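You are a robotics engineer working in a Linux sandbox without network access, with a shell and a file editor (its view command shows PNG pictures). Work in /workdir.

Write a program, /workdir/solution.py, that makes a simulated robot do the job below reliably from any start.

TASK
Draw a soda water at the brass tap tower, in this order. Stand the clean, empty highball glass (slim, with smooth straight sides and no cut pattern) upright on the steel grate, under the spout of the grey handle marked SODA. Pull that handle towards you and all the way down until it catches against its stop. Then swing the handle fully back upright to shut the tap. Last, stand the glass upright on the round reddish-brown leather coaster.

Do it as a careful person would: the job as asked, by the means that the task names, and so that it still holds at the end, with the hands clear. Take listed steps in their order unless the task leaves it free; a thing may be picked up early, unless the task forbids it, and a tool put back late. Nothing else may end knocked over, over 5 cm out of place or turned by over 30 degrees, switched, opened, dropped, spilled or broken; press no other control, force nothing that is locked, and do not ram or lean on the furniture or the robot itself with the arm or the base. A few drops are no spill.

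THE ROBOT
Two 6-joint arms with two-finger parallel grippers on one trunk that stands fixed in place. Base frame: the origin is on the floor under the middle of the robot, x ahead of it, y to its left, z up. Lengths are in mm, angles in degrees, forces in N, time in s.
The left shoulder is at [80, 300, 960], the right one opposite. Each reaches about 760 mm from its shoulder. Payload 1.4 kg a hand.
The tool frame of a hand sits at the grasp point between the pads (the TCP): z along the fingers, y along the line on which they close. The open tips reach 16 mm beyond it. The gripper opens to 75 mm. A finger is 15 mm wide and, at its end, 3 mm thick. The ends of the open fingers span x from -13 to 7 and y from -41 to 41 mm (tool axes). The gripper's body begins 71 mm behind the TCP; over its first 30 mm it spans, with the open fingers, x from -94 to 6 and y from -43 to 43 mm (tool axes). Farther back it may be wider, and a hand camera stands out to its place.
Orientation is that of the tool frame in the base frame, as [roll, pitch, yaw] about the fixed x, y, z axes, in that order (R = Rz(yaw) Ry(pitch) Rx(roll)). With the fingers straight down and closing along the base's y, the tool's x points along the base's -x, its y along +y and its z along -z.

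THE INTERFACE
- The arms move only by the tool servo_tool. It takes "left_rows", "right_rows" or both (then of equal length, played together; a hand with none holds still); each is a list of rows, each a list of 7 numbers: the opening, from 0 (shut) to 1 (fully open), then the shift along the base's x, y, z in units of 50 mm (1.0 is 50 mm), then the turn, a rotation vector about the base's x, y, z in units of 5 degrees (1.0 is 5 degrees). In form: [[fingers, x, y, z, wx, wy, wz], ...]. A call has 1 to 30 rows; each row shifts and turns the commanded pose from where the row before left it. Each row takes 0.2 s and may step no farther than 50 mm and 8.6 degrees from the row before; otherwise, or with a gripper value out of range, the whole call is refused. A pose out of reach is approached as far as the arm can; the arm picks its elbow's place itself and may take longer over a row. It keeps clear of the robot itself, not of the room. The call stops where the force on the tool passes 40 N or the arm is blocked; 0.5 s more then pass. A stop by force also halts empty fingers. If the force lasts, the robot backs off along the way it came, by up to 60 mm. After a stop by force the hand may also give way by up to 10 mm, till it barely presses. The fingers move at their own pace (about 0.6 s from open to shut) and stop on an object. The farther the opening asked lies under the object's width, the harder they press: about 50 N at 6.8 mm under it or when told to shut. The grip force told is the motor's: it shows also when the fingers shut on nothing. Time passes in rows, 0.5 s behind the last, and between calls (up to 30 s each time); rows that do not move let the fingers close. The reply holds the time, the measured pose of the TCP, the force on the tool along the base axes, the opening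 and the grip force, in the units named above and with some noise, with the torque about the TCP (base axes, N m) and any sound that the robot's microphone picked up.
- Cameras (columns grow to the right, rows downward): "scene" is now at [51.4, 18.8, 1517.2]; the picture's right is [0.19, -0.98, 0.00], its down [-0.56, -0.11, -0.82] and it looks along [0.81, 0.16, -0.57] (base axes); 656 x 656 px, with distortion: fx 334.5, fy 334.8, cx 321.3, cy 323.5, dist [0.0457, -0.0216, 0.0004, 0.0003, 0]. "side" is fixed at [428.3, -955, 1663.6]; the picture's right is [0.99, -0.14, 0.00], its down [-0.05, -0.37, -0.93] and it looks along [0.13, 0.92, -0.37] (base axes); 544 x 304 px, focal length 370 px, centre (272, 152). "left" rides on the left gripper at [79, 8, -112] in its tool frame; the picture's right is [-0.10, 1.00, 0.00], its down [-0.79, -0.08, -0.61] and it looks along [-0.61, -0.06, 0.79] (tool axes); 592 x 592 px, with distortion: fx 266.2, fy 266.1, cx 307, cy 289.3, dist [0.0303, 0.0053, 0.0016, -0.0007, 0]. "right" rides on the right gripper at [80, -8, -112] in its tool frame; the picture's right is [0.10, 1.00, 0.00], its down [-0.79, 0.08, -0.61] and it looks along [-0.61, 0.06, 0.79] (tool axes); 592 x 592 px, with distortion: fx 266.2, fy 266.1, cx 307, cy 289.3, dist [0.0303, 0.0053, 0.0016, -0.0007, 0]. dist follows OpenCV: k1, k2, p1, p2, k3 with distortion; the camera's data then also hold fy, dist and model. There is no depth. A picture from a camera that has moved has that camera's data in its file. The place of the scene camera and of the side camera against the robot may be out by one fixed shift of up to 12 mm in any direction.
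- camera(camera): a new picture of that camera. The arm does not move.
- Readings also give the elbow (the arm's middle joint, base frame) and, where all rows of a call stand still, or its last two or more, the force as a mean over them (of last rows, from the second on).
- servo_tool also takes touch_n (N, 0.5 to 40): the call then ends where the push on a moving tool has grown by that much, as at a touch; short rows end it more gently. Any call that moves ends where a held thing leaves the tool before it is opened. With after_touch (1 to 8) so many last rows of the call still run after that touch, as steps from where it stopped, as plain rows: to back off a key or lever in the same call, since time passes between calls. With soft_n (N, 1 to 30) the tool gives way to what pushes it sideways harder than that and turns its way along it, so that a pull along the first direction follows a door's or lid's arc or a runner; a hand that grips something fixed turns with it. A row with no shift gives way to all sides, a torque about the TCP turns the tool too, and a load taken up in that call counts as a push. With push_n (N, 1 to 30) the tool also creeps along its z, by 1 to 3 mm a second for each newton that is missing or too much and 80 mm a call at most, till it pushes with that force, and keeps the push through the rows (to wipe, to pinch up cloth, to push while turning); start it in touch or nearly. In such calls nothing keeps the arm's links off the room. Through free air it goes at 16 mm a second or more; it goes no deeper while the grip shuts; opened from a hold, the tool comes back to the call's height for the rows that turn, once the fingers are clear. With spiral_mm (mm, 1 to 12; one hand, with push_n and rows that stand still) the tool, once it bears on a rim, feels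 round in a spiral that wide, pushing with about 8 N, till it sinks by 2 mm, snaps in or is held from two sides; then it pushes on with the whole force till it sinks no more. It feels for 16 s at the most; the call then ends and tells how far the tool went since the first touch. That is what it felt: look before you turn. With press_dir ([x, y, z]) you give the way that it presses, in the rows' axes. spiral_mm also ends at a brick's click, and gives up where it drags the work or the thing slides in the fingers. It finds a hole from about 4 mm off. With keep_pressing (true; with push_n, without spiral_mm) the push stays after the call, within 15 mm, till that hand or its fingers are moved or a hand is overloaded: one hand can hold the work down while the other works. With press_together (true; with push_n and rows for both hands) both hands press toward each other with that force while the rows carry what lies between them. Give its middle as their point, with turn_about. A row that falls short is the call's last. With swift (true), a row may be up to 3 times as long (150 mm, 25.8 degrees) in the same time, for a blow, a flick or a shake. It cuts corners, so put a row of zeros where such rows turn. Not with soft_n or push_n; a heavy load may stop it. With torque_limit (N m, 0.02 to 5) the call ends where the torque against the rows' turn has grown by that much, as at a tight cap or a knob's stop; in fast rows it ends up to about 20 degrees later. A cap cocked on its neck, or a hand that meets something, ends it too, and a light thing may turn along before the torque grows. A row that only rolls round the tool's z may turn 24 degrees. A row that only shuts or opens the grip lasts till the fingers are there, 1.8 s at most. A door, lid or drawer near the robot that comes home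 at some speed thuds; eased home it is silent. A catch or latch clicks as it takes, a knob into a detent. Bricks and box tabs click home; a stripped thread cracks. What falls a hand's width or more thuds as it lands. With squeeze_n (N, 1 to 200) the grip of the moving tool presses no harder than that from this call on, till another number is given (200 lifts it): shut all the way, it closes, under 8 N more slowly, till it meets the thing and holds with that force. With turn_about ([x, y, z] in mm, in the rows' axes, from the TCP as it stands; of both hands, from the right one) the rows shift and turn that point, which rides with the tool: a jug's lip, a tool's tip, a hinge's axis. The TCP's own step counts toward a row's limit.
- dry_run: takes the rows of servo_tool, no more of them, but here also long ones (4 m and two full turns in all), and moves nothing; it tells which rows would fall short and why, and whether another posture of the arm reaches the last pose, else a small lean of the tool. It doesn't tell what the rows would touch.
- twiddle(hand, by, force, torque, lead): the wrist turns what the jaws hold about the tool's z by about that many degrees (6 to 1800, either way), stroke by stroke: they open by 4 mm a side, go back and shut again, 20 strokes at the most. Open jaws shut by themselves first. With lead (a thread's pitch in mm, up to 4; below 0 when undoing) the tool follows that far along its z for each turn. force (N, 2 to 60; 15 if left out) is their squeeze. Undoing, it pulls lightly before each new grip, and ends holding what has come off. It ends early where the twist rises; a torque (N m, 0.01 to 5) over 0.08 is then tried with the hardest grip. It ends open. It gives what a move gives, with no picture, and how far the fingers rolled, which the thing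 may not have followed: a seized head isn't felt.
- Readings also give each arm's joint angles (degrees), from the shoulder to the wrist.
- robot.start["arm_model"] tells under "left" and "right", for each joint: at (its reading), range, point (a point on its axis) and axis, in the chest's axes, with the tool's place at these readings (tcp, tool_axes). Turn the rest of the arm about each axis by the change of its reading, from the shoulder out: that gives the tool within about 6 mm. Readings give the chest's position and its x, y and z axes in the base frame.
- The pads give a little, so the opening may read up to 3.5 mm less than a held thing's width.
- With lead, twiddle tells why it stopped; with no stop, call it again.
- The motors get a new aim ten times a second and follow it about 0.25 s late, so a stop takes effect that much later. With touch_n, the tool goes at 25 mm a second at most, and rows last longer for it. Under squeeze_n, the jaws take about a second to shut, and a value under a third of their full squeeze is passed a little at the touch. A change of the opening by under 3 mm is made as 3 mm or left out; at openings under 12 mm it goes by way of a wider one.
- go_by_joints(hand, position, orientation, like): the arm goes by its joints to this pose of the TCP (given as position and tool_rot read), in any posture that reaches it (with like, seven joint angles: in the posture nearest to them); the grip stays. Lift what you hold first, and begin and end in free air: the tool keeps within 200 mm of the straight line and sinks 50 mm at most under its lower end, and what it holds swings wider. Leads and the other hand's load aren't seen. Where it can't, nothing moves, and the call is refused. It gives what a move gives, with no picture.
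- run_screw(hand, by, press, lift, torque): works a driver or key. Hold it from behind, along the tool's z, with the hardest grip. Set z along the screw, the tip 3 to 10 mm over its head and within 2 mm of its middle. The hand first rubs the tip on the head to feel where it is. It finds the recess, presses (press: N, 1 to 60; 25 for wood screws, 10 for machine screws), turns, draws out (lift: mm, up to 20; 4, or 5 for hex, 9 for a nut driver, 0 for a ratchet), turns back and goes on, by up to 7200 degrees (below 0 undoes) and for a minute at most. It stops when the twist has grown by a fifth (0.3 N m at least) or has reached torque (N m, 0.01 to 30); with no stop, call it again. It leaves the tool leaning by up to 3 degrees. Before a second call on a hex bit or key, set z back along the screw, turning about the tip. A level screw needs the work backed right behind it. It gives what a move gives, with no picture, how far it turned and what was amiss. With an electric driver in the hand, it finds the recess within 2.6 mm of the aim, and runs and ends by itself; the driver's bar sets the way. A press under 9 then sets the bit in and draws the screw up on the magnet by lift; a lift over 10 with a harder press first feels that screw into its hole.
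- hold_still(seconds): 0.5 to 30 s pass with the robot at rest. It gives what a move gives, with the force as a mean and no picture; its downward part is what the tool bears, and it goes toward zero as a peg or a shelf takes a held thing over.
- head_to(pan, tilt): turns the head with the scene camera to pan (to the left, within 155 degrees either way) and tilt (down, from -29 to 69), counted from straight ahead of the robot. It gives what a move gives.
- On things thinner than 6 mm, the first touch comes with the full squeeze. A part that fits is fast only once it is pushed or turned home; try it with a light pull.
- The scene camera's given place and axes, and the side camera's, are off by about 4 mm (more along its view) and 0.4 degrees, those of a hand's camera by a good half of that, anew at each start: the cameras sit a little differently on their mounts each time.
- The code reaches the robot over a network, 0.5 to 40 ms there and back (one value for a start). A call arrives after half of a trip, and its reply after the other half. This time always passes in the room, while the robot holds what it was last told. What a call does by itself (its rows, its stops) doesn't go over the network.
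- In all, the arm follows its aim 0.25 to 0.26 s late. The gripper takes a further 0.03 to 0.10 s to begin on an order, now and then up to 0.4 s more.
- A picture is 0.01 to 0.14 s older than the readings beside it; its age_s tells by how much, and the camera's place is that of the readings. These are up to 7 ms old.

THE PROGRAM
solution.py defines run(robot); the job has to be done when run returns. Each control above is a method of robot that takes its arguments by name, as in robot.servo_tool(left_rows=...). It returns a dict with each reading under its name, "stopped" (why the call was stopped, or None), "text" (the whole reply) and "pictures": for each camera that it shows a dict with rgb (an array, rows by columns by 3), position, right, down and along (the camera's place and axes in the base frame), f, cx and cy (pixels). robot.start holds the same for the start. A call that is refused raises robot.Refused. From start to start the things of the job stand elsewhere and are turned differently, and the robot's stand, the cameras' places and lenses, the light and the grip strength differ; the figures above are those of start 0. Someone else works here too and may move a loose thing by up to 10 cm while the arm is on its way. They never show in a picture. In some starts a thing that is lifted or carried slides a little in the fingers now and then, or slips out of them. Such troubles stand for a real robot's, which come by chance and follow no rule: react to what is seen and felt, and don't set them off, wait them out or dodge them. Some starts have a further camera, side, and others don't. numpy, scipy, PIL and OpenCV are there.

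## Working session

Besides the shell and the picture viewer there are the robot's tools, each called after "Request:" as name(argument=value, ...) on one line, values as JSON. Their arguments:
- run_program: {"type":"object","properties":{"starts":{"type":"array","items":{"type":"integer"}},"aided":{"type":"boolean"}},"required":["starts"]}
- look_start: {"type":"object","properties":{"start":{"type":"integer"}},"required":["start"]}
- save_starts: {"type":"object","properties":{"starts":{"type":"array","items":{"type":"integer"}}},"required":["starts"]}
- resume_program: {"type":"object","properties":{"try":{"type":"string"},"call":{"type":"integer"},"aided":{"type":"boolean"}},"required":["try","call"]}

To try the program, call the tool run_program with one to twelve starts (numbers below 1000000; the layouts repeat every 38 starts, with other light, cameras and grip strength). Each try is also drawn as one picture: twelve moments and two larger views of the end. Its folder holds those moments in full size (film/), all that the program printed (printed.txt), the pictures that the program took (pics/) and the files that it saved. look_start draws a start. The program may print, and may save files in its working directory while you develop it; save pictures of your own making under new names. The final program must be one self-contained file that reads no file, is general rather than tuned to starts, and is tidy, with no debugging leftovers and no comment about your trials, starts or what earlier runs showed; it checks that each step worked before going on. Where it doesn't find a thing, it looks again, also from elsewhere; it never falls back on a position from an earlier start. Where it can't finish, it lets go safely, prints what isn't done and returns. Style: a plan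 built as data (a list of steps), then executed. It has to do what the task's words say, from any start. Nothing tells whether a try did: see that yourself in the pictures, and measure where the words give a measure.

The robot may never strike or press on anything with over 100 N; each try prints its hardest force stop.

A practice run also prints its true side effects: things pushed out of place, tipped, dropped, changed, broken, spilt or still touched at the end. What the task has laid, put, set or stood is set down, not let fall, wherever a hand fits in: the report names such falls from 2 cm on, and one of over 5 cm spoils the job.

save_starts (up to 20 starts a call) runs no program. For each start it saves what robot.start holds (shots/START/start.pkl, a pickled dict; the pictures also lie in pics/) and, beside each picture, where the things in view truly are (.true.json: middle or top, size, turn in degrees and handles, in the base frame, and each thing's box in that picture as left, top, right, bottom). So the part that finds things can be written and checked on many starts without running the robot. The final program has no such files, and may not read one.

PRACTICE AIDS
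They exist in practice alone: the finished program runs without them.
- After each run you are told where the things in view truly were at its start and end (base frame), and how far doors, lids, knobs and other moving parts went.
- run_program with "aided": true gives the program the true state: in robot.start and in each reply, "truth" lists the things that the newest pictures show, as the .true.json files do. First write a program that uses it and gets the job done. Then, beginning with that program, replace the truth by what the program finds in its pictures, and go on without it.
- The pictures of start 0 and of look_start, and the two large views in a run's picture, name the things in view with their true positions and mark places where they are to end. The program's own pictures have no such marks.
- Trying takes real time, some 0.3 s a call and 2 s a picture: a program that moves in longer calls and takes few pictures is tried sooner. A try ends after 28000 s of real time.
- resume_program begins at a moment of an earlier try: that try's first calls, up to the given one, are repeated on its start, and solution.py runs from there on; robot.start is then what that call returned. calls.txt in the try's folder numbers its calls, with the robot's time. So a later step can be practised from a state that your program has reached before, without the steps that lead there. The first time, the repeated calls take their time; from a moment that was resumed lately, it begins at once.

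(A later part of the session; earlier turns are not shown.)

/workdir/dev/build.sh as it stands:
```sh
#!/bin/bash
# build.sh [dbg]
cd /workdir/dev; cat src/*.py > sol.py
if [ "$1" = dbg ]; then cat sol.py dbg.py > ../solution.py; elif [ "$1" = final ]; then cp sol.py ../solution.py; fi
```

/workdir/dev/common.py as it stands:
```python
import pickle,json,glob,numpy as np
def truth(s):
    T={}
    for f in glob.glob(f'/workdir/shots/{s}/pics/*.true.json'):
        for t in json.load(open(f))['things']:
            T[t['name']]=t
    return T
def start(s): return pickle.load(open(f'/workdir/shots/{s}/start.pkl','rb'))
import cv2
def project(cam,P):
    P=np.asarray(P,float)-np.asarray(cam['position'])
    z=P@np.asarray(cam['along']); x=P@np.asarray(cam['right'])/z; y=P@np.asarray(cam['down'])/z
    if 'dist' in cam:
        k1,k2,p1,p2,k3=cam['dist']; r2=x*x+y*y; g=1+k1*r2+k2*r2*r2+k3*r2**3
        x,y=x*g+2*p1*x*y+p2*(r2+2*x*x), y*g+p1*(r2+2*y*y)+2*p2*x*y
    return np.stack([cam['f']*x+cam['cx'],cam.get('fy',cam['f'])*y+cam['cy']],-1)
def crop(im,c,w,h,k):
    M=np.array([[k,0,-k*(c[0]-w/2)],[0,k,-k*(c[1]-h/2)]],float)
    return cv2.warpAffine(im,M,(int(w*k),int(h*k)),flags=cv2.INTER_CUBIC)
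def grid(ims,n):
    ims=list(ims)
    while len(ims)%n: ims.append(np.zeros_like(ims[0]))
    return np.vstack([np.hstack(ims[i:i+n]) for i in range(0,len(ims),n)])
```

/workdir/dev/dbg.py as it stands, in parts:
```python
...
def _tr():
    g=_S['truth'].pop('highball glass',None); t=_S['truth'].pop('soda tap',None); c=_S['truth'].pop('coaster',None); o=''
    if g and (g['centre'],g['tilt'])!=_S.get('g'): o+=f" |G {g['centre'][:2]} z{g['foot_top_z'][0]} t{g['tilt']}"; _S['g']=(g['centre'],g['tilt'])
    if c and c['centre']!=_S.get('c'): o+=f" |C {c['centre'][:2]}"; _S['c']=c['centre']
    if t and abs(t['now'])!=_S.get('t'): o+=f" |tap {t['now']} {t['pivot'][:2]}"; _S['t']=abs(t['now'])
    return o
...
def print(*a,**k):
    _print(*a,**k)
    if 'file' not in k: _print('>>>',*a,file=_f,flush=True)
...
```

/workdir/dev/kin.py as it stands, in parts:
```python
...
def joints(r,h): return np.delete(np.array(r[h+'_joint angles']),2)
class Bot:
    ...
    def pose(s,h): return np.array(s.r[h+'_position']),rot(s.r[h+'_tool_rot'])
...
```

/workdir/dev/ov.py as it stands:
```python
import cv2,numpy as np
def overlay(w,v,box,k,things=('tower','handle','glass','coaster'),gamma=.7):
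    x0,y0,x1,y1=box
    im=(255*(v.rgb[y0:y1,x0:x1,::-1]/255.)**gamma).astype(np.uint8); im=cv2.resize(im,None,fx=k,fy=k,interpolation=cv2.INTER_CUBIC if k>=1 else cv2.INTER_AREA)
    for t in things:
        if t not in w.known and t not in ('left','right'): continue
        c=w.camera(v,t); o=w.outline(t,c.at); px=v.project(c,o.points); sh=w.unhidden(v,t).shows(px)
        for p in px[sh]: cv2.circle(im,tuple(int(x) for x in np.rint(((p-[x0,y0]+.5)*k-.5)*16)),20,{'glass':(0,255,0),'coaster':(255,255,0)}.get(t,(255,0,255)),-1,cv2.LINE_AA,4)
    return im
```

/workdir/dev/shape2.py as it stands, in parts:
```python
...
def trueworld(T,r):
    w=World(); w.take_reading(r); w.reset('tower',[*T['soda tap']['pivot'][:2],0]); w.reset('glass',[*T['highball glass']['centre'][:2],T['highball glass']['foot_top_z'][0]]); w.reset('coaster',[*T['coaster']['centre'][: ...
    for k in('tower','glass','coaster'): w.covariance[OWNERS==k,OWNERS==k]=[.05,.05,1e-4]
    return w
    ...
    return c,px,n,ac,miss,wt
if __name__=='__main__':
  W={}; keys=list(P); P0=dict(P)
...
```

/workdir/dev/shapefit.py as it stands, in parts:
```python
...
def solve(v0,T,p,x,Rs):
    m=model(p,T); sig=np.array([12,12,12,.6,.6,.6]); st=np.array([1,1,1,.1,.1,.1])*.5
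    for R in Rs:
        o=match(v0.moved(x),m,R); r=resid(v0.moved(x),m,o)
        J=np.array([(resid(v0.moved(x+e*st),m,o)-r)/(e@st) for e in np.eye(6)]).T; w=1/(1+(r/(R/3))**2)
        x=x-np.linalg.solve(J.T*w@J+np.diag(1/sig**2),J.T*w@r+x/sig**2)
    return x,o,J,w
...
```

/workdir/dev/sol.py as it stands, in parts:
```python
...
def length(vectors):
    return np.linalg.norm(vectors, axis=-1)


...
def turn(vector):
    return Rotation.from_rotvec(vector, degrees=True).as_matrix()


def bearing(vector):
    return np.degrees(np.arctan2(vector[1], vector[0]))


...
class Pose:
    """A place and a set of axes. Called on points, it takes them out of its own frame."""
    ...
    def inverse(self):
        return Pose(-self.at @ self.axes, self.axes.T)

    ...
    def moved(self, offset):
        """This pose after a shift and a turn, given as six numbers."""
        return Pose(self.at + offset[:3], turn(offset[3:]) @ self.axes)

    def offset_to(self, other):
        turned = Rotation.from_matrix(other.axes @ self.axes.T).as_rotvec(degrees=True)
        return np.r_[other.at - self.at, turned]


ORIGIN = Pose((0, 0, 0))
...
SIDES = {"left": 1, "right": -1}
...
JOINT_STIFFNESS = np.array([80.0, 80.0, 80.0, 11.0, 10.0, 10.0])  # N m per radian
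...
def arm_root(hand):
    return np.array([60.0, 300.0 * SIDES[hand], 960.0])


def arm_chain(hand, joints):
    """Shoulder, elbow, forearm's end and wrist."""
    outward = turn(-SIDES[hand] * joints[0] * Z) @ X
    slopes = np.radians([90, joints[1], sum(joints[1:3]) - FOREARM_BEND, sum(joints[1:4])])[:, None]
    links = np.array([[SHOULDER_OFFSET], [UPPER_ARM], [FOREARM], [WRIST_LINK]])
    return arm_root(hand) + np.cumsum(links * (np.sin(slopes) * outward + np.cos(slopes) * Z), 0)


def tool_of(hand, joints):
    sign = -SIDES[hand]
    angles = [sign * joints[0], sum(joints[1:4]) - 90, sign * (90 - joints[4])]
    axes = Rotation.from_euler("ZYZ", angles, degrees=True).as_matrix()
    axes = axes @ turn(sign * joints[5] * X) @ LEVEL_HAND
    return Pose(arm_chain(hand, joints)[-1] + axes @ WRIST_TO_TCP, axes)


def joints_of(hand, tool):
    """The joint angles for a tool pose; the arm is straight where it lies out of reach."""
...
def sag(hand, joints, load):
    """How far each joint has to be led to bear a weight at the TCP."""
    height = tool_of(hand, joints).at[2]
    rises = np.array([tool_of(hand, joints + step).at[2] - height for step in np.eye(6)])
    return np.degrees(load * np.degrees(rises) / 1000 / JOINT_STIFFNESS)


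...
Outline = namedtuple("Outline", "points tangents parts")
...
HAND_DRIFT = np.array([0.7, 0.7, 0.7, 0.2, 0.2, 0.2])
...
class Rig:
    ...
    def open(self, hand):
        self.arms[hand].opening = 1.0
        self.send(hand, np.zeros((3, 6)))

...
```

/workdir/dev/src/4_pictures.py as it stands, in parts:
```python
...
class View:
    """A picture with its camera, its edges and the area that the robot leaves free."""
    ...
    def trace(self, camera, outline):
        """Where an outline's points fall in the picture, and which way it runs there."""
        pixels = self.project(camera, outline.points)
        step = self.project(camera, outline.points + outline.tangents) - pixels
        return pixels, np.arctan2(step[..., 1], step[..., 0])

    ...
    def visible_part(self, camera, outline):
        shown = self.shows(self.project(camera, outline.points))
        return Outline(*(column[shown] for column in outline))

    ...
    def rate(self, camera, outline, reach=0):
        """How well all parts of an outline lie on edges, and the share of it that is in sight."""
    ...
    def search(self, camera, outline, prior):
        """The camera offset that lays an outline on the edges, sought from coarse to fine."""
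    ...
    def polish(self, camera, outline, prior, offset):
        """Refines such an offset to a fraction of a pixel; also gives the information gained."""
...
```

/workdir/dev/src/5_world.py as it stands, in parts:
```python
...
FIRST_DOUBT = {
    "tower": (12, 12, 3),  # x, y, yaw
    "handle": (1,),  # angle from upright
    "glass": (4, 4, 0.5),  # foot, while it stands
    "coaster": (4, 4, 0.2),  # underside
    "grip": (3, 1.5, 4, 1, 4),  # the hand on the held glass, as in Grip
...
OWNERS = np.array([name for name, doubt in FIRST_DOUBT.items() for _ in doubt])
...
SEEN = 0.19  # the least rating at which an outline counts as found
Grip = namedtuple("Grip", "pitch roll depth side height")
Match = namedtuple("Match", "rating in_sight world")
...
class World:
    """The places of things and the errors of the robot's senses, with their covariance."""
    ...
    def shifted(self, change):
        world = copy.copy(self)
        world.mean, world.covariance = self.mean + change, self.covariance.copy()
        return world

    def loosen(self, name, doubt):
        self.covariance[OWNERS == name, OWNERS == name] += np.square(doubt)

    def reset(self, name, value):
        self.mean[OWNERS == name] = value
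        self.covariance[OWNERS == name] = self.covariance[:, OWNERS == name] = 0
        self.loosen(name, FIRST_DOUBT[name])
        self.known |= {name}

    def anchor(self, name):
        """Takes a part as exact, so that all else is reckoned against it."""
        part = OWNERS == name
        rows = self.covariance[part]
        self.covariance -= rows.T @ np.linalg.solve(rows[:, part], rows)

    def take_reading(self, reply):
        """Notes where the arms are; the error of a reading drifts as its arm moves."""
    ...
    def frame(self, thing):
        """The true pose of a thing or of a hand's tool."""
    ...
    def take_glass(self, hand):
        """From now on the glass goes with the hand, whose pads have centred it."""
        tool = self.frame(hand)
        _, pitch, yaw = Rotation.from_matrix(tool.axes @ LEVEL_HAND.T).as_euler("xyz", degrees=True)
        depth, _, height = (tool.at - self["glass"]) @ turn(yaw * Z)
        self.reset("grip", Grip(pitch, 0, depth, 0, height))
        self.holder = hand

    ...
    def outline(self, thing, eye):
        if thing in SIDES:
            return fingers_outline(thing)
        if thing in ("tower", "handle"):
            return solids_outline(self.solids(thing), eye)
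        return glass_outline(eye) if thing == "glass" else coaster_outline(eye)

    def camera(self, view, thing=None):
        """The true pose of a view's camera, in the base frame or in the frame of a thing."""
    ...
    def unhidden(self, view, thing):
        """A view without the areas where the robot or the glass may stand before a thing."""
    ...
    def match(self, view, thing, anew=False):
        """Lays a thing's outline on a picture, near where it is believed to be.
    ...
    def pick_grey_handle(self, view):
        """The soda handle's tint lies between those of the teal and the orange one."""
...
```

```bash
cd /workdir/dev && cat > rd.py <<'E'
from shape2 import *
import glob
def views(run):
    d=glob.glob(f'/workdir/runs/{run}')[0]; V=pickle.load(open(d+'/views.pkl','rb'))
    F=[f for f in sorted(glob.glob(d+'/pics/*.png'),key=lambda f:int(f.split('/')[-1].split('_')[0])) if '/000_' not in f]
    assert len(F)==len(V),(len(F),len(V))
    T={}
    for f,(n,c,meta,wv,rd,tr) in zip(F,V):
        assert c in f; T={**T,**tr}
        yield dict(n=n,cam=c,meta=meta,wv=wv,rd=rd,T=T,fresh='highball glass' in tr,f=f,run=d.split('/')[-1])
def load(x):
    v=View(x['cam'],dict(x['meta'],rgb=cv2.imread(x['f'])[...,::-1].copy())); w=World(); w.take_reading(x['rd']); vars(w).update(copy.deepcopy(x['wv']))
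    if x['cam'] in SIDES: w.loosen(x['cam'],HAND_DRIFT)
    if 'tower' in w.known:
        m=w.match(v,'tower')
        if m.rating>SEEN: w=m.world
    return v,w
E
python3 - <<'E'
from rd import *
o=[]
for run,n in(('011_start52',14),('011_start13',14),('011_start13',18)):
    x=[x for x in views(run) if x['n']==n][0]; v,w=load(x); 
    w2=w.shifted(0); w2.loosen('glass',(3,3,0)); m=w2.match(v,'glass'); print(w['glass'],m.world['glass'],m.rating,np.sqrt(np.diag(w.covariance))[OWNERS=='left'])
    o+=[np.vstack([overlay(ww,v,(0,0,592,400),1)[::-1,::-1] for ww in (w,m.world)])]
cv2.imwrite('m.png',np.hstack(o))
E
```

```text
[510.1 -86.8 949.8] [506.  -93.2 949.9] 0.14491545302713693 [3.3 3.5 3.3 0.6 0.7 0.5]
[633.    4.  950.2] [628.2  -3.7 950.4] 0.27221995590575615 [1.3 1.1 2.8 0.4 0.5 0.3]
[627.9  -3.5 950.4] [629.6  -2.8 950.4] 0.3017410182139441 [1.1 1.1 2.1 0.5 0.5 0.4]<stdin>:5: RuntimeWarning: invalid value encountered in sqrt
```

View /workdir/dev/m.png

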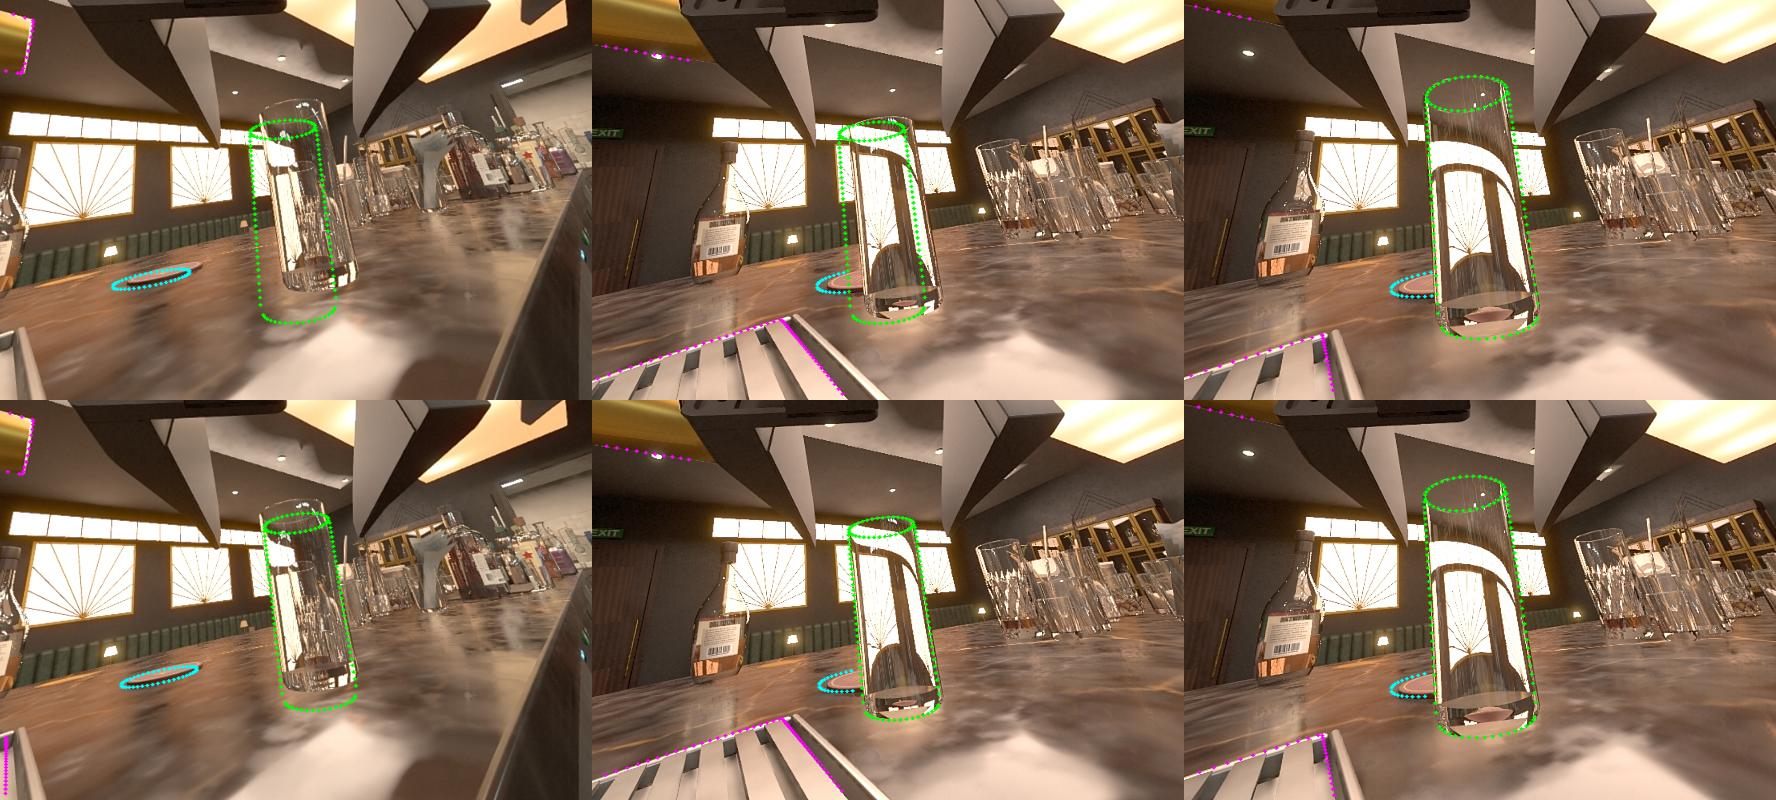

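```bash
cd /workdir/dev && cat > t_err.py <<'E'
from rd import *
import warnings; warnings.simplefilter('ignore')
def items():
    for s in (0,2,6,14,19,25,31,34):
        for k,(tag,r,mv) in enumerate(pickle.load(open(f'../runs/006_start{s}/log.pkl','rb'))):
            if tag in SIDES: yield f'006_{s}',k,truth(s),mv,tag,(lambda r=r,tag=tag:r['pictures'][tag]),None,False
    for run in ['010_start8']+[f'011_start{s}' for s in(38,4,13,52,28,72)]:
        for x in views(run):
            if x['cam'] in SIDES and 'tower' in x['wv']['known'] and not (run[-2:]=='52' and x['n']>45) and not (run[-2:]=='13' and x['n']>75):
                yield run,x['n'],x['T'],x['rd'],x['cam'],(lambda x=x:dict(x['meta'],rgb=cv2.imread(x['f'])[...,::-1].copy())),x['wv'],x['wv']['holder']
out=[]
for i,(run,n,T,rd,h,pic,wv,held) in enumerate(items()):
    if i%2!=int(sys.argv[1]): continue
    v=View(h,pic()); w=trueworld(T,rd)
    if wv: w.mean[OWNERS==h]=wv['mean'][OWNERS==h]; w.mean[OWNERS==h+' mount']=wv['mean'][OWNERS==h+' mount']
    if held: w.holder=held; w.mean[OWNERS=='grip']=wv['mean'][OWNERS=='grip']
    P=np.diag([8,8,8,2,2,2.])**2
    for it in range(3):
        cam=w.camera(v); parts=[]
        for t in ('tower','coaster')+(() if held else ('glass',)):
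            c=w.camera(v,t); o=w.unhidden(v,t).visible_part(c,w.outline(t,c.at)); F=w.frame(t); parts.append((F(o.points),o.tangents@F.axes.T,o.parts*0+len(parts)))
        o=Outline(*map(np.concatenate,zip(*parts)))
        if len(o.points)<30: break
        E=np.array([cam.offset_to(w.shifted(st).camera(v)) for st in .01*np.eye(len(OWNERS))[OWNERS==h]]).T/.01
        pr=E@P@E.T*(1,.25,1)[it]
        off=v.search(cam,o,pr) if it<2 else np.zeros(6); off,info=v.polish(cam,o,pr*9,off); w.mean[OWNERS==h]+=np.linalg.solve(E,off)
    else:
        rt=[v.rate(cam.moved(off),Outline(p[0],p[1],p[2]*0))[0] if len(p[0])>5 else np.nan for p in parts]
        out.append(dict(run=run,n=n,h=h,q=w.joints[h],e=w[h],info=E.T@info@E,rt=rt,held=held,tool=w.read_tools[h],i=i,N=[len(p[0]) for p in parts]))
pickle.dump(out,open(f'o{sys.argv[1]}.pkl','wb'))
E
time (for k in 0 1; do OMP_NUM_THREADS=1 python3 t_err.py $k & done; wait); python3 - <<'E'
from rd import *
D=sorted(pickle.load(open('o0.pkl','rb'))+pickle.load(open('o1.pkl','rb')),key=lambda d:(d['run'],d['h'],d['i'])); pickle.dump(D,open('err.pkl','wb')); print(len(D))
for d in D:
    if d['run'] in('011_start52','011_start13','011_start28') and d['h']=='left': print(d['run'][-2:],d['n'],d['q'].round().astype(int),d['e'],np.sqrt(np.diag(np.linalg.inv(d['info']+1e-3*np.eye(6)))),np.round(d['rt'],2).tolist(),d['held'] or '')
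E
```

```text
311
13 7 [-13 -33  99  58  66 -15] [ 6.  -5.4  0.4 -0.6  2.5  0.6] [1.  1.5 0.8 0.2 0.2 0.1] [0.4, 0.42, 0.32] 
13 10 [-13 -33  99  58  66 -15] [ 5.8 -5.5  0.5 -0.6  2.6  0.6] [1.  1.5 0.8 0.2 0.2 0.1] [0.4, 0.42, 0.31] 
13 14 [ 26   8 107 -11  88   0] [10.6 -0.6  8.4 -1.8  2.6  1.2] [0.4 0.3 0.7 0.2 0.2 0.1] [0.35, 0.48, 0.32] 
13 18 [ 28  20  94 -11  90   1] [12.5  1.4  6.5 -0.9  2.5  1.7] [0.3 0.2 0.5 0.2 0.2 0.1] [0.34, 0.46, 0.3] 
13 21 [28 36 70 -3 90  1] [12.2  1.3  7.3 -1.2  2.8  1.8] [0.7 0.2 0.4 0.4 0.3 0.2] [0.55, 0.43, 0.31] 
13 25 [28 36 65  3 89  1] [16.3  0.8  9.9 -1.3  1.9  2.1] [1.9 1.5 4.6 1.7 0.8 0.7] [0.55, 0.43] left
13 30 [24 15 94 -2 92  2] [14.6 -0.4  3.6  0.3  2.6  2.3] [4.6 3.2 8.8 1.6 2.1 0.9] [0.44, nan] left
13 33 [ 16   7 104  -8  90   2] [13.9 -1.   6.2 -1.1  2.6  1.8] [0.2 0.3 0.8 0.2 0.1 0.1] [0.45, 0.5] left
13 38 [ 14   7 103  -6  89   2] [11.3 -2.1  2.7 -0.8  3.   1.5] [0.2 0.4 0.9 0.2 0.1 0.1] [0.44, 0.42] left
13 40 [ 14   7 107 -11  89   2] [12.  -2.2  2.8 -0.6  3.1  1.6] [0.2 0.4 0.9 0.2 0.1 0.1] [0.45, 0.45] left
13 48 [-14 -34  99  58  64 -16] [ 6.5 -2.3 -0.4 -0.1  2.4  0.7] [0.8 1.6 1.  0.2 0.2 0.1] [0.41, 0.43, 0.27] 
13 51 [ 25   0  71   3 114  -6] [12.1 -3.8  1.1 -0.5  2.   2.8] [2.5 1.4 2.4 0.7 1.1 0.2] [0.5, nan, nan] 
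13 56 [ 21  10  64   0 110  -4] [14.9 -0.6  0.7 -0.1  1.3  2.7] [0.5 0.4 0.7 0.3 0.5 0.1] [0.51, nan, nan] 
13 71 [-13 -34  99  58  66 -16] [ 6.7 -2.4  0.  -0.2  2.4  0.7] [0.8 1.6 1.  0.2 0.1 0.1] [0.4, 0.41, 0.26] 
13 74 [ 25   0  71   4 114  -6] [13.  -2.9  1.6 -0.7  1.9  2.9] [2.6 1.5 2.4 0.8 1.1 0.2] [0.5, nan, nan] 
28 7 [-14 -33  99  58  66 -15] [ -7.   -5.  -12.   -0.5  -3.    1.9] [0.9 1.5 0.7 0.2 0.2 0.1] [0.36, 0.46, 0.2] 
28 10 [-14 -33  99  58  66 -15] [ -7.   -5.1 -12.   -0.5  -3.    1.9] [0.9 1.5 0.7 0.2 0.2 0.1] [0.36, 0.46, 0.2] 
28 14 [ 41 -11 125  -4  89   1] [ -9.  -12.3  -5.8   0.3  -2.8   1.3] [0.6 0.5 0.9 0.2 0.2 0.1] [0.49, 0.47, 0.35] 
28 18 [ 40   2 117  -9  88   1] [-7.6 -9.1 -6.9  0.8 -3.   1.2] [0.5 0.5 0.6 0.3 0.3 0.1] [0.44, 0.46, 0.34] 
28 21 [41 16 99 -6 89  1] [-6.9 -8.3 -6.4  0.3 -3.2  1. ] [1.1 0.2 0.4 0.3 0.5 0.2] [nan, 0.42, 0.34] 
28 29 [ 31  11 102  -4  90   2] [-3.5 -9.2 -5.2  0.6 -3.3  2. ] [0.9 0.6 1.4 0.3 0.2 0.2] [0.36, 0.46] left
28 33 [ 21   9 106  -7  89   1] [-5.8 -7.7 -7.5  0.3 -3.   1.5] [1.9 2.4 3.7 0.5 0.6 0.5] [0.45, nan] left
28 38 [ 13  11 102  -4  88   1] [ -8.   -7.3 -13.    0.4  -2.4   0.8] [0.2 0.5 1.  0.2 0.1 0.1] [0.41, 0.38] left
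28 41 [ 14  11 103  -6  89   1] [ -8.6  -5.9 -12.8   0.2  -2.5   0.8] [0.2 0.4 1.1 0.3 0.1 0.1] [0.4, 0.36] left
28 49 [-13 -34  99  58  66 -15] [ -8.   -2.7 -13.   -0.2  -2.9   2. ] [1.1 1.7 1.1 0.2 0.2 0.1] [0.36, 0.45, 0.22] 
28 52 [ 23   0  73   7 112  -2] [-15.5  -5.8 -12.8   0.5  -3.3   0.2] [2.9 1.6 2.5 0.8 1.1 0.3] [0.46, nan, nan] 
28 54 [ 19  12  65   4 109  -2] [-15.2  -4.1 -12.1   0.6  -2.9   0.4] [0.5 0.4 0.6 0.3 0.2 0.1] [0.44, nan, nan] 
28 72 [ 20  14  63   5 109  -2] [-14.9  -2.7 -10.7   0.3  -2.9   0.4] [0.4 0.3 0.5 0.2 0.2 0.1] [0.45, nan, nan] 
28 78 [-13 -34  99  58  66 -16] [ -8.1  -2.3 -13.1  -0.2  -2.8   2. ] [1.1 1.6 1.1 0.2 0.2 0.1] [0.37, 0.43, 0.21] 
28 82 [ 13 -23 140 -25  88   2] [-12.4  -5.5 -11.7   0.9  -2.9   1.4] [0.7 0.6 0.8 0.2 0.1 0.1] [0.39, 0.53, 0.38] 
28 85 [ 13  -6 133 -34  89   1] [-12.   -3.2 -11.6   0.7  -3.2   1.3] [0.3 0.4 0.7 0.2 0.1 0.1] [0.38, 0.38, 0.27] 
28 88 [ 13   7 119 -33  89   1] [-13.1  -3.  -10.9   0.4  -3.    1.2] [0.5 0.2 0.4 0.1 0.1 0.1] [0.42, 0.46, 0.28] 
28 93 [ 14   7 116 -30  90   2] [-11.1  -5.1  -9.2  -0.1  -2.4   1.2] [1.  1.6 1.8 0.5 0.4 0.3] [0.41, nan] left
28 98 [ 22  14 109 -33 104   2] [ -8.9  -3.3 -10.8   0.5  -2.9   0.9] [9.7 4.6 3.  1.2 1.9 1.3] [0.37, nan] left
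28 103 [ 26  32  81 -22 114   1] [-6.3  1.4 -9.9  1.  -3.1  1.4] [3.5 4.2 2.2 1.  0.6 1. ] [0.45, nan] left
28 112 [ 29  56  42  -7 122   1] [-4.8 -8.  -4.9 -2.2 -2.1 -1.5] [2.8 3.4 2.8 0.8 0.5 0.9] [0.41, nan] left
28 123 [-14 -33  98  58  65 -15] [-10.2  -3.4 -14.7  -0.5  -2.5   1.9] [1.3 1.6 1.2 0.2 0.2 0.1] [0.37, 0.31, 0.18] 
52 7 [-14 -33  99  58  65 -15] [13.5 -4.  12.3  1.4  5.8 -2.4] [0.9 1.4 0.8 0.2 0.2 0.1] [0.4, 0.42, 0.21] 
52 10 [-14 -33  99  58  65 -15] [13.5 -3.9 12.3  1.4  5.8 -2.4] [0.9 1.4 0.8 0.2 0.2 0.1] [0.4, 0.42, 0.21] 
52 14 [ 41  -6 123 -16  92  -2] [27.8 10.7 12.3  0.6  6.5  0.9] [0.7 0.4 0.4 0.2 0.2 0.1] [0.47, 0.45, 0.33] 
52 23 [-14 -33  99  59  65 -16] [12.9 -4.8 11.7  1.6  5.7 -2.4] [0.9 1.5 0.8 0.2 0.2 0.1] [0.41, 0.42, 0.22] 
52 27 [ 41  -6 122 -15  92  -3] [27.4 11.1 11.8  0.7  6.5  0.7] [0.6 0.5 0.4 0.2 0.2 0.1] [0.47, 0.45, 0.35] 
52 36 [-14 -33  98  59  65 -16] [12.8 -5.2 12.2  1.5  5.8 -2.4] [0.9 1.5 0.8 0.2 0.2 0.1] [0.41, 0.4, 0.22] 
52 40 [ 41  -7 122 -15  91  -2] [27.6 10.1 11.9  0.7  6.5  0.8] [0.6 0.5 0.5 0.2 0.2 0.1] [0.47, 0.45, 0.33] 
real	2m25.854s
user	4m4.084s
sys	0m11.384s
```

```bash
cd /workdir/dev && cat > t_err2.py <<'E'
from rd import *
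from scipy.optimize import minimize
D=pickle.load(open('err.pkl','rb'))
D=[d for d in D if np.nanmin(d['rt'][:2]+[1])>.24 and np.trace(np.linalg.inv(d['info']+1e-3*np.eye(6))[:3,:3])<15]
print(len(D))
def J(h,q):
    t=tool_of(h,q); return np.array([ORIGIN.offset_to(t.inverse()@tool_of(h,q+.01*s))/.01 for s in np.eye(6)]).T
def grav(h,q):
    def U(q):
        c=arm_chain(h,q); t=tool_of(h,q); return 1.0*c[1][2]+1.0*c[2][2]+.4*c[3][2]+.8*t(np.array([-30,0,-100.]))[2]
    return np.array([(U(q+.01*s)-U(q))/.01 for s in np.eye(6)])*57.3*9.81/1000
G={}
for d in D:
    d['J']=J(d['h'],d['q']); d['g']=grav(d['h'],d['q'])+(sag(d['h'],d['q'],3.5)/57.3*JOINT_STIFFNESS if d['held'] else 0); R=d['tool'].axes; r=d['tool'].at-arm_root(d['h'])
    d['B']=np.block([[R.T,R.T@np.cross(np.eye(3),r).T/57.3],[np.zeros((3,3)),R.T]])
    d['C']=np.linalg.inv(d['info']+1e-3*np.eye(6))
    G.setdefault((d['run'],d['h']),[]).append(d)
from scipy.linalg import block_diag
names='j1 j2 j3 j4 j5 j6 tp tr bp br g23 g45 np nr k'.split()
for g in G.values():
    g[0]['A']=np.vstack([np.c_[d['J'],np.eye(6),d['B'],(d['J']*d['g'])[:,1:4]] for d in g]); g[0]['y']=np.concatenate([d['e'] for d in g]); g[0]['CC']=block_diag(*[d['C'] for d in g])
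def mats(p,g):
    s=np.r_[p[:6],[p[6]]*3,[p[7]]*3,[p[8]]*3,[p[9]]*3,p[10],p[10],p[11]]; A=g[0]['A']
    return s,A,g[0]['CC']*p[14]**2+np.diag(np.tile([p[12]]*3+[p[13]]*3,len(g))**2)
def nll(lp,mask):
    p=np.exp(lp)*mask; t=0
    for g in G.values():
        s,A,N=mats(p,g); K=A*s**2@A.T+N; y=g[0]['y']; t+=np.linalg.slogdet(K)[1]+y@np.linalg.solve(K,y)
    return t/2
for nm,off in(('tool only','j1 j2 j3 j4 j5 j6 bp br g23 g45'),('joints+tool','bp br g23 g45'),('+grav','bp br'),('all','')):
    mask=np.array([n not in off.split() for n in names],float)
    r=minimize(nll,np.log([1]*6+[3,1,2,.3,.05,.3,1,.3,1]),args=(mask,),method='L-BFGS-B',options=dict(maxiter=40)); p=np.exp(r.x)*mask
    print(nm,round(r.fun),dict(zip(names,p.round(2).tolist())))
    if nm in('joints+tool','all'):
      for k,g in G.items():
        s,A,N=mats(p,g); x=(A*s**2).T@np.linalg.solve(A*s**2@A.T+N,g[0]['y']); res=(g[0]['y']-A@x).reshape(-1,6)
        if nm=='all' and len(g)>7: print(k,len(g),x[:6],x[6:12],x[12:18],x[18:]*10,'res',res.std(0))
E
OMP_NUM_THREADS=1 python3 t_err2.py
```

```text
229
tool only 1238 {'j1': 0.0, 'j2': 0.0, 'j3': 0.0, 'j4': 0.0, 'j5': 0.0, 'j6': 0.0, 'tp': 6.49, 'tr': 1.84, 'bp': 0.0, 'br': 0.0, 'g23': 0.0, 'g45': 0.0, 'np': 2.32, 'nr': 0.46, 'k': 1.23}
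joints+tool 610 {'j1': 0.74, 'j2': 0.89, 'j3': 0.38, 'j4': 1.55, 'j5': 1.59, 'j6': 1.77, 'tp': 3.52, 'tr': 0.73, 'bp': 0.0, 'br': 0.0, 'g23': 0.0, 'g45': 0.0, 'np': 1.53, 'nr': 0.12, 'k': 1.39}
+grav 562 {'j1': 0.71, 'j2': 0.94, 'j3': 0.39, 'j4': 1.53, 'j5': 1.38, 'j6': 1.8, 'tp': 3.4, 'tr': 0.63, 'bp': 0.0, 'br': 0.0, 'g23': 0.03, 'g45': 0.38, 'np': 1.43, 'nr': 0.09, 'k': 1.42}
all 345 {'j1': 0.4, 'j2': 0.54, 'j3': 0.36, 'j4': 2.17, 'j5': 1.54, 'j6': 1.92, 'tp': 1.98, 'tr': 0.17, 'bp': 4.76, 'br': 0.51, 'g23': 0.03, 'g45': 0.47, 'np': 0.84, 'nr': 0.06, 'k': 1.38}
('010_start8', 'right') 11 [ 0.1  0.6  0.2 -0.7  0.4 -3.3] [-0.6  1.5 -0.2  0.  -0.2 -0. ] [-0.8  0.5 -0.9 -0.4 -0.8  0.1] [-0.1 -0.1 -5. ] res [1.  1.8 2.1 0.4 0.2 0.2]
('011_start13', 'left') 13 [-0.1  0.2 -0.5  2.1  1.  -1.6] [1.3 1.5 0.8 0.1 0.  0. ] [ 1.3 -8.2  0.5  0.1  0.1  0.1] [-0.3  0.1 -2.8] res [0.9 1.3 1.4 0.4 0.4 0.1]
('011_start28', 'left') 17 [-0.2  0.4  0.  -3.7 -1.  -0.8] [ 1.9 -0.5 -0.8  0.   0.1  0. ] [-13.6  -3.1   2.8   0.3  -0.6   0.3] [-0.   0.  -5.9] res [1.4 1.4 1.4 0.2 0.3 0.2]
('011_start38', 'left') 23 [-0.5  0.3 -0.  -1.4 -3.7  0.1] [ 1.8 -0.2 -2.2  0.  -0.1  0. ] [-4.6  2.4  0.5  0.3 -0.8  0.7] [-0.3 -0.3 -2.3] res [1.  1.3 1.  0.3 0.2 0.2]
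('011_start4', 'left') 9 [ 0.   0.3 -0.3  2.3  1.1  1.8] [-0.6 -0.4 -1.6  0.  -0.1 -0. ] [ 5.  -2.  -0.1  0.   0.3 -0. ] [0.1 0.1 1.7] res [1.6 1.5 2.5 0.5 0.6 0.1]
('011_start4', 'right') 11 [-0.   0.2  0.5 -0.2 -0.7  2.8] [ 0.5  0.  -2.   0.  -0.2  0. ] [ 8.  -2.9 -2.6 -0.4 -0.7 -0.1] [-0.  -0.3 -8.5] res [0.8 1.5 1.6 0.7 0.2 0.2]
('011_start72', 'left') 21 [-0.1  1.3 -0.4 -0.5 -0.7 -4. ] [-0.7 -1.2  1.1  0.  -0.   0. ] [-3.9 -0.7 -0.8 -0.1 -1.2  0.1] [-0.1 -0.3 -2.4] res [2.2 1.6 1.7 0.4 0.7 0.1]
```

```bash
cd /workdir/dev && cat > ed.py <<'E'
def sub(f,a,b,n=1):
    import glob
    p=glob.glob(f'/workdir/dev/src/{f}*')[0]; s=open(p).read(); assert s.count(a)==1 or (n==0 and a in s),(f,a,s.count(a)); open(p,'w').write(s.replace(a,b))
E
cp -r src src_011; python3 - <<'E'
from ed import sub
sub('5','''    "left": (9, 9, 9, 2.5, 2.5, 2.5),  # errors of the tools' readings
    "right": (9, 9, 9, 2.5, 2.5, 2.5),
    "left mount": (2, 2, 2),  # errors of the hand cameras' seats
    "right mount": (2, 2, 2),
}
''','''}
for _hand in SIDES:
    FIRST_DOUBT.update({
        _hand + " root": (5, 5, 5, 0.6, 0.6, 0.3),  # error of the arm's seat on the trunk
        _hand + " joints": (0.6, 0.7, 0.7, 2.5, 2.5, 2.5),  # errors of the joints' readings
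        _hand: (1, 1, 1, 0.3, 0.3, 0.3),  # what is left of the tool's error, in its own frame
        _hand + " mount": (2, 2, 2),  # error of the camera's seat on the hand
    })
''')
sub('5','np.array([2.5, 2.5, 2.5, 0.6, 0.6, 0.6])','np.array([1.5, 1.5, 1.5, 0.35, 0.35, 0.35])')
sub('5','''    def joints_for(self, hand, tool):
        """The joint readings at which a tool truly has the given pose."""
        return joints_of(hand, tool @ ORIGIN.moved(self[hand]).inverse())
''','''    def root_error(self, hand):
        return Pose(arm_root(hand)).moved(self[hand + " root"]) @ Pose(-arm_root(hand))

    def tool_at(self, hand, joints):
        """Where a tool truly is at some joint readings."""
        return self.root_error(hand) @ tool_of(hand, joints + self[hand + " joints"]) @ ORIGIN.moved(self[hand])

    def joints_for(self, hand, tool):
        """The joint readings at which a tool truly has the given pose."""
        tool = self.root_error(hand).inverse() @ tool @ ORIGIN.moved(self[hand]).inverse()
        return joints_of(hand, tool) - self[hand + " joints"]
''')
sub('5','return self.read_tools[thing] @ ORIGIN.moved(self[thing])','return self.tool_at(thing, self.joints[thing])')
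sub('6','''    error = ORIGIN.moved(world[hand])
''','')
sub('6','tool_of(hand, joints) @ error','world.tool_at(hand, joints)')
sub('5','''        return Match(sum(match.rating * match.in_sight for match in matches) / (in_sight + 0.2), in_sight, world)''','''        evidence = sum((match.rating - BY_CHANCE) * match.in_sight for match in matches)
        return Match(BY_CHANCE + evidence / np.sqrt(in_sight + 0.3), in_sight, world)''')
sub('5','''SEEN = 0.19 ''','''BY_CHANCE = 0.11  # the rating that an outline gets where there is no such thing
SEEN = 0.19 ''')
sub('5','''        self.covariance -= rows.T @ np.linalg.solve(rows[:, part], rows)
''','''        self.covariance -= rows.T @ np.linalg.solve(rows[:, part] + 1e-4 * np.eye(len(rows)), rows)
''')
E
./build.sh dbg
cat > replay.py <<'E'
"""replays the pictures of runs through the filter; prints estimate - truth relative to the tower"""
from rd import *
def replay(run,verbose=False,hook=None):
    X_=list(views(run)); w=World(); out=[]; prev=[]
    for k,x in enumerate(X_):
        if (run.endswith('011_start52') and x['n']>45) or (run.endswith('011_start13') and x['n']>75): break
        c=x['cam']; T=x['T']; old=x['wv']; v=View(c,dict(x['meta'],rgb=cv2.imread(x['f'])[...,::-1].copy())); g=T['highball glass']
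        piv=np.r_[T['soda tap']['pivot'][:2],950]; gt=np.r_[g['centre'][:2],g['foot_top_z'][0]]-piv; ct=np.r_[T['coaster']['centre'][:2],950]-piv
        if old['holder'] and not w.holder: w.take_glass(old['holder']); w.loosen(w.holder,4*HAND_DRIFT)
        if w.holder and not old['holder']: w.loosen(w.holder,4*HAND_DRIFT); w.holder=None; w.reset('glass',w.frame('tower')(gt))
        w.take_reading(x['rd']); prev.append(v)
        if k<2: w=w.match(v,c).world; continue
        if k==2: w=w.find([v],'tower').world; w.pick_grey_handle(v); continue
        if c in SIDES: w.loosen(c,HAND_DRIFT)
        b=w.frame(c) if c in SIDES else None
        m=w.match(v,'tower'); w=m.world if m.rating>SEEN else w; s=f"{x['n']} {c} T{m.rating:.2f}"
        if k<6 and c=='right': w.anchor('tower')
        rel=lambda p:w.frame('tower').inverse()(p)
        def find(vs,t,tag):
            nonlocal w,s
            tr=gt if t=='glass' else ct; L=[]; ts=World.try_spot
            World.try_spot=lambda *a:(L.append(ts(*a)),L[-1])[1]; m=w.find(vs,t); World.try_spot=ts
            good=[a.rating for a in L if length(rel(a.world[t])-tr)<14]; bad=[a.rating for a in L if length(rel(a.world[t])-tr)>=14]
            if m.rating>SEEN: w=m.world
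            e=rel(w[t])-tr; out.append((tag+t,max(good+[0]),max(bad+[0]),*e)); s+=f" {t} {max(good+[0]):.2f}/{max(bad+[0]):.2f} {e}"
        names=[p.name for p in prev[-3:]]; ns=[y['n'] for y in X_[k-2:k+1]]; rest=c in SIDES and w.joints[c][1]<-28 and w.joints[c][3]>45
        if names==['scene','left','right'] and ns[2]-ns[0]==2 and k>4: find(prev[-3:],'glass','look '); find(prev[-3:],'coaster','look ')
        elif names[1:]==['scene','right'] and ns[2]-ns[1]==1 and not w.holder and rest: find(prev[-2:],'glass','two ')
        elif c=='scene' and w.holder: find([v,prev[-2]],'coaster','carry ')
        elif c==w.holder:
            w.loosen('grip',Grip(3,.3,3,.2,5)); m=w.match(v,'glass'); w=m.world if m.rating>SEEN else w; f=w.frame('glass'); e=rel(f(72.5*Z))-(np.array(g['centre'])-piv); e=e@turn(bearing(f.axes[:,0])*Z)
            tl=np.degrees(np.arccos(f.axes[2,2])); s+=f" held {m.rating:.2f} {e} tilt {tl:.1f}/{g['tilt']} {w['grip']}"; out.append(('held',m.rating,tl-g['tilt'],*e))
        elif c in SIDES and not rest and w.frame(c).at[2]<1200:
            w.loosen('glass',(3,3,0)); b0=w['glass']; m=w.match(v,'glass'); w=m.world if m.rating>SEEN else w; e=(rel(w['glass'])-gt)@turn(bearing(w.frame(c).axes[:,2])*Z); d=length((w.frame(c).at-w['glass'])[:2])
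            s+=f" stand {m.rating:.2f} {e} jump {length(w['glass']-b0):.1f}"; out.append((f'stand{int(d/60+.5)}',m.rating,length(w['glass']-b0),*e))
        elif c in SIDES and not rest:
            m=w.match(v,'handle'); w=m.world if m.rating>SEEN else w; s+=f" handle {m.rating:.2f} {w['handle']}"; out.append(('handle',m.rating,w['handle'][0],*(w.frame(c).at-b.at)))
        if b: s+=f" dh {b.offset_to(w.frame(c))[:3]}"
        if hook: hook(x,v,w,gt,ct)
        if verbose: print(s)
    return out
def stats(out):
    np.set_printoptions(precision=2)
    for tag in sorted({o[0] for o in out}):
        a=np.array([o[1:] for o in out if o[0]==tag]); print(f'{tag:14}',len(a),'r',np.percentile(a[:,0],[0,10,50]),'2nd',np.percentile(a[:,1],[0,50,100]),'mean',a[:,2:].mean(0).round(1),'sd',a[:,2:].std(0).round(1),'max',abs(a[:,2:]).max(0).round(1))
if __name__=='__main__':
    from multiprocessing import Pool
    runs=[d.split('/')[-1] for a in sys.argv[1:] for d in sorted(glob.glob('/workdir/runs/'+a))]
    if len(runs)==1: stats(replay(runs[0],True))
    else: stats(sum(Pool(2).map(replay,runs,1),[]))
E
time OMP_NUM_THREADS=1 python3 replay.py '01[01]_*'
```

```text
Still running in the background as job /tmp/bash_jobs.1000/aa0f82a34ee0 (pid 3407).
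```

```bash
top -b -n1 | head -12; grep cpu /workdir/runs/011*/log.txt
```

```text
top - 10:02:11 up  1:54,  0 users,  load average: 0.00, 0.31, 0.57
Tasks: 84 total, 1 running, 83 sleep, 0 d-sleep, 0 stopped, 0 zombie
%Cpu(s):  0.0 us,  2.2 sy,  0.0 ni, 91.3 id,  0.0 wa,  0.0 hi,  2.2 si,  4.3 st 
MiB Mem :   3984.7 total,   3797.6 free,    284.6 used,     53.1 buff/cache     
MiB Swap:      0.0 total,      0.0 free,      0.0 used.   3700.2 avail Mem 

  PID USER      PR  NI    VIRT    RES    SHR S  %CPU  %MEM     TIME+ COMMAND
 3447 agent     20   0    8484   5588   3328 R   4.9   0.1   0:00.01 top
    1 root      10 -10   65680  13692  10192 S   0.0   0.3   0:33.94 process_a+
    2 root      20   0       0      0      0 S   0.0   0.0   0:00.00 kthreadd
    3 root      20   0       0      0      0 S   0.0   0.0   0:00.00 pool_work+
    4 root       0 -20       0      0      0 I   0.0   0.0   0:00.00 kworker/R+
/workdir/runs/011_start13/log.txt:cpu 64
/workdir/runs/011_start28/log.txt:cpu 38
/workdir/runs/011_start38/log.txt:cpu 53
/workdir/runs/011_start4/log.txt:cpu 47
/workdir/runs/011_start52/log.txt:cpu 35
/workdir/runs/011_start72/log.txt:cpu 53
```

```bash
kill -- -$(cat /tmp/bash_jobs.1000/aa0f82a34ee0/pid); cd /workdir/dev; sed -i 's/prev.append(v)/prev=prev[-2:]+[v]/' replay.py; time OMP_NUM_THREADS=1 timeout 500 python3 replay.py '01[01]_*'
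```

```text
carry coaster  30 r [0.11 0.11 0.25] 2nd [0.05 0.14 0.25] mean [-7.4  0.6  2.4] sd [3.6 1.5 2. ] max [11.4  3.5  4. ]
handle         24 r [0.34 0.36 0.4 ] 2nd [-1.05  0.04  0.46] mean [ 0.5  1.1 -0.7] sd [1.5 2.1 0.8] max [5.3 6.4 2.2]
held           64 r [0.22 0.24 0.3 ] 2nd [-3.85 -0.29  3.06] mean [-2.9 -0.8 -0.5] sd [2.7 2.4 2.3] max [ 8.7 11.1  5.5]
look coaster   33 r [0.11 0.3  0.64] 2nd [0.   0.04 0.22] mean [-6.1 -0.2  1.1] sd [3.3 1.2 1.8] max [16.2  4.6  4. ]
look glass     33 r [0.   0.26 0.31] 2nd [0.1  0.14 0.32] mean [-2.9 -0.2  0.2] sd [3.4 1.  0.2] max [17.8  3.3  0.8]
stand0         13 r [0.21 0.23 0.27] 2nd [0.21 1.   2.34] mean [-2.5 -0.6  0. ] sd [1.6 3.8 0.2] max [ 5.5 11.   0.5]
stand1         13 r [0.24 0.25 0.29] 2nd [0.5  1.36 4.95] mean [-2.5 -0.4  0.1] sd [1.7 3.8 0.2] max [ 4.1 11.5  0.6]
stand2         16 r [0.24 0.24 0.31] 2nd [0.93 1.87 8.36] mean [-3.1 -1.3  0.2] sd [1.3 3.4 0.2] max [6.  9.7 0.9]
two glass      9 r [0.23 0.23 0.24] 2nd [0.13 0.14 0.17] mean [-2.2 -0.1  0.2] sd [2.2 1.3 0.2] max [4.6 3.1 0.7]
real	2m24.416s
user	3m23.940s
sys	0m11.078s
```

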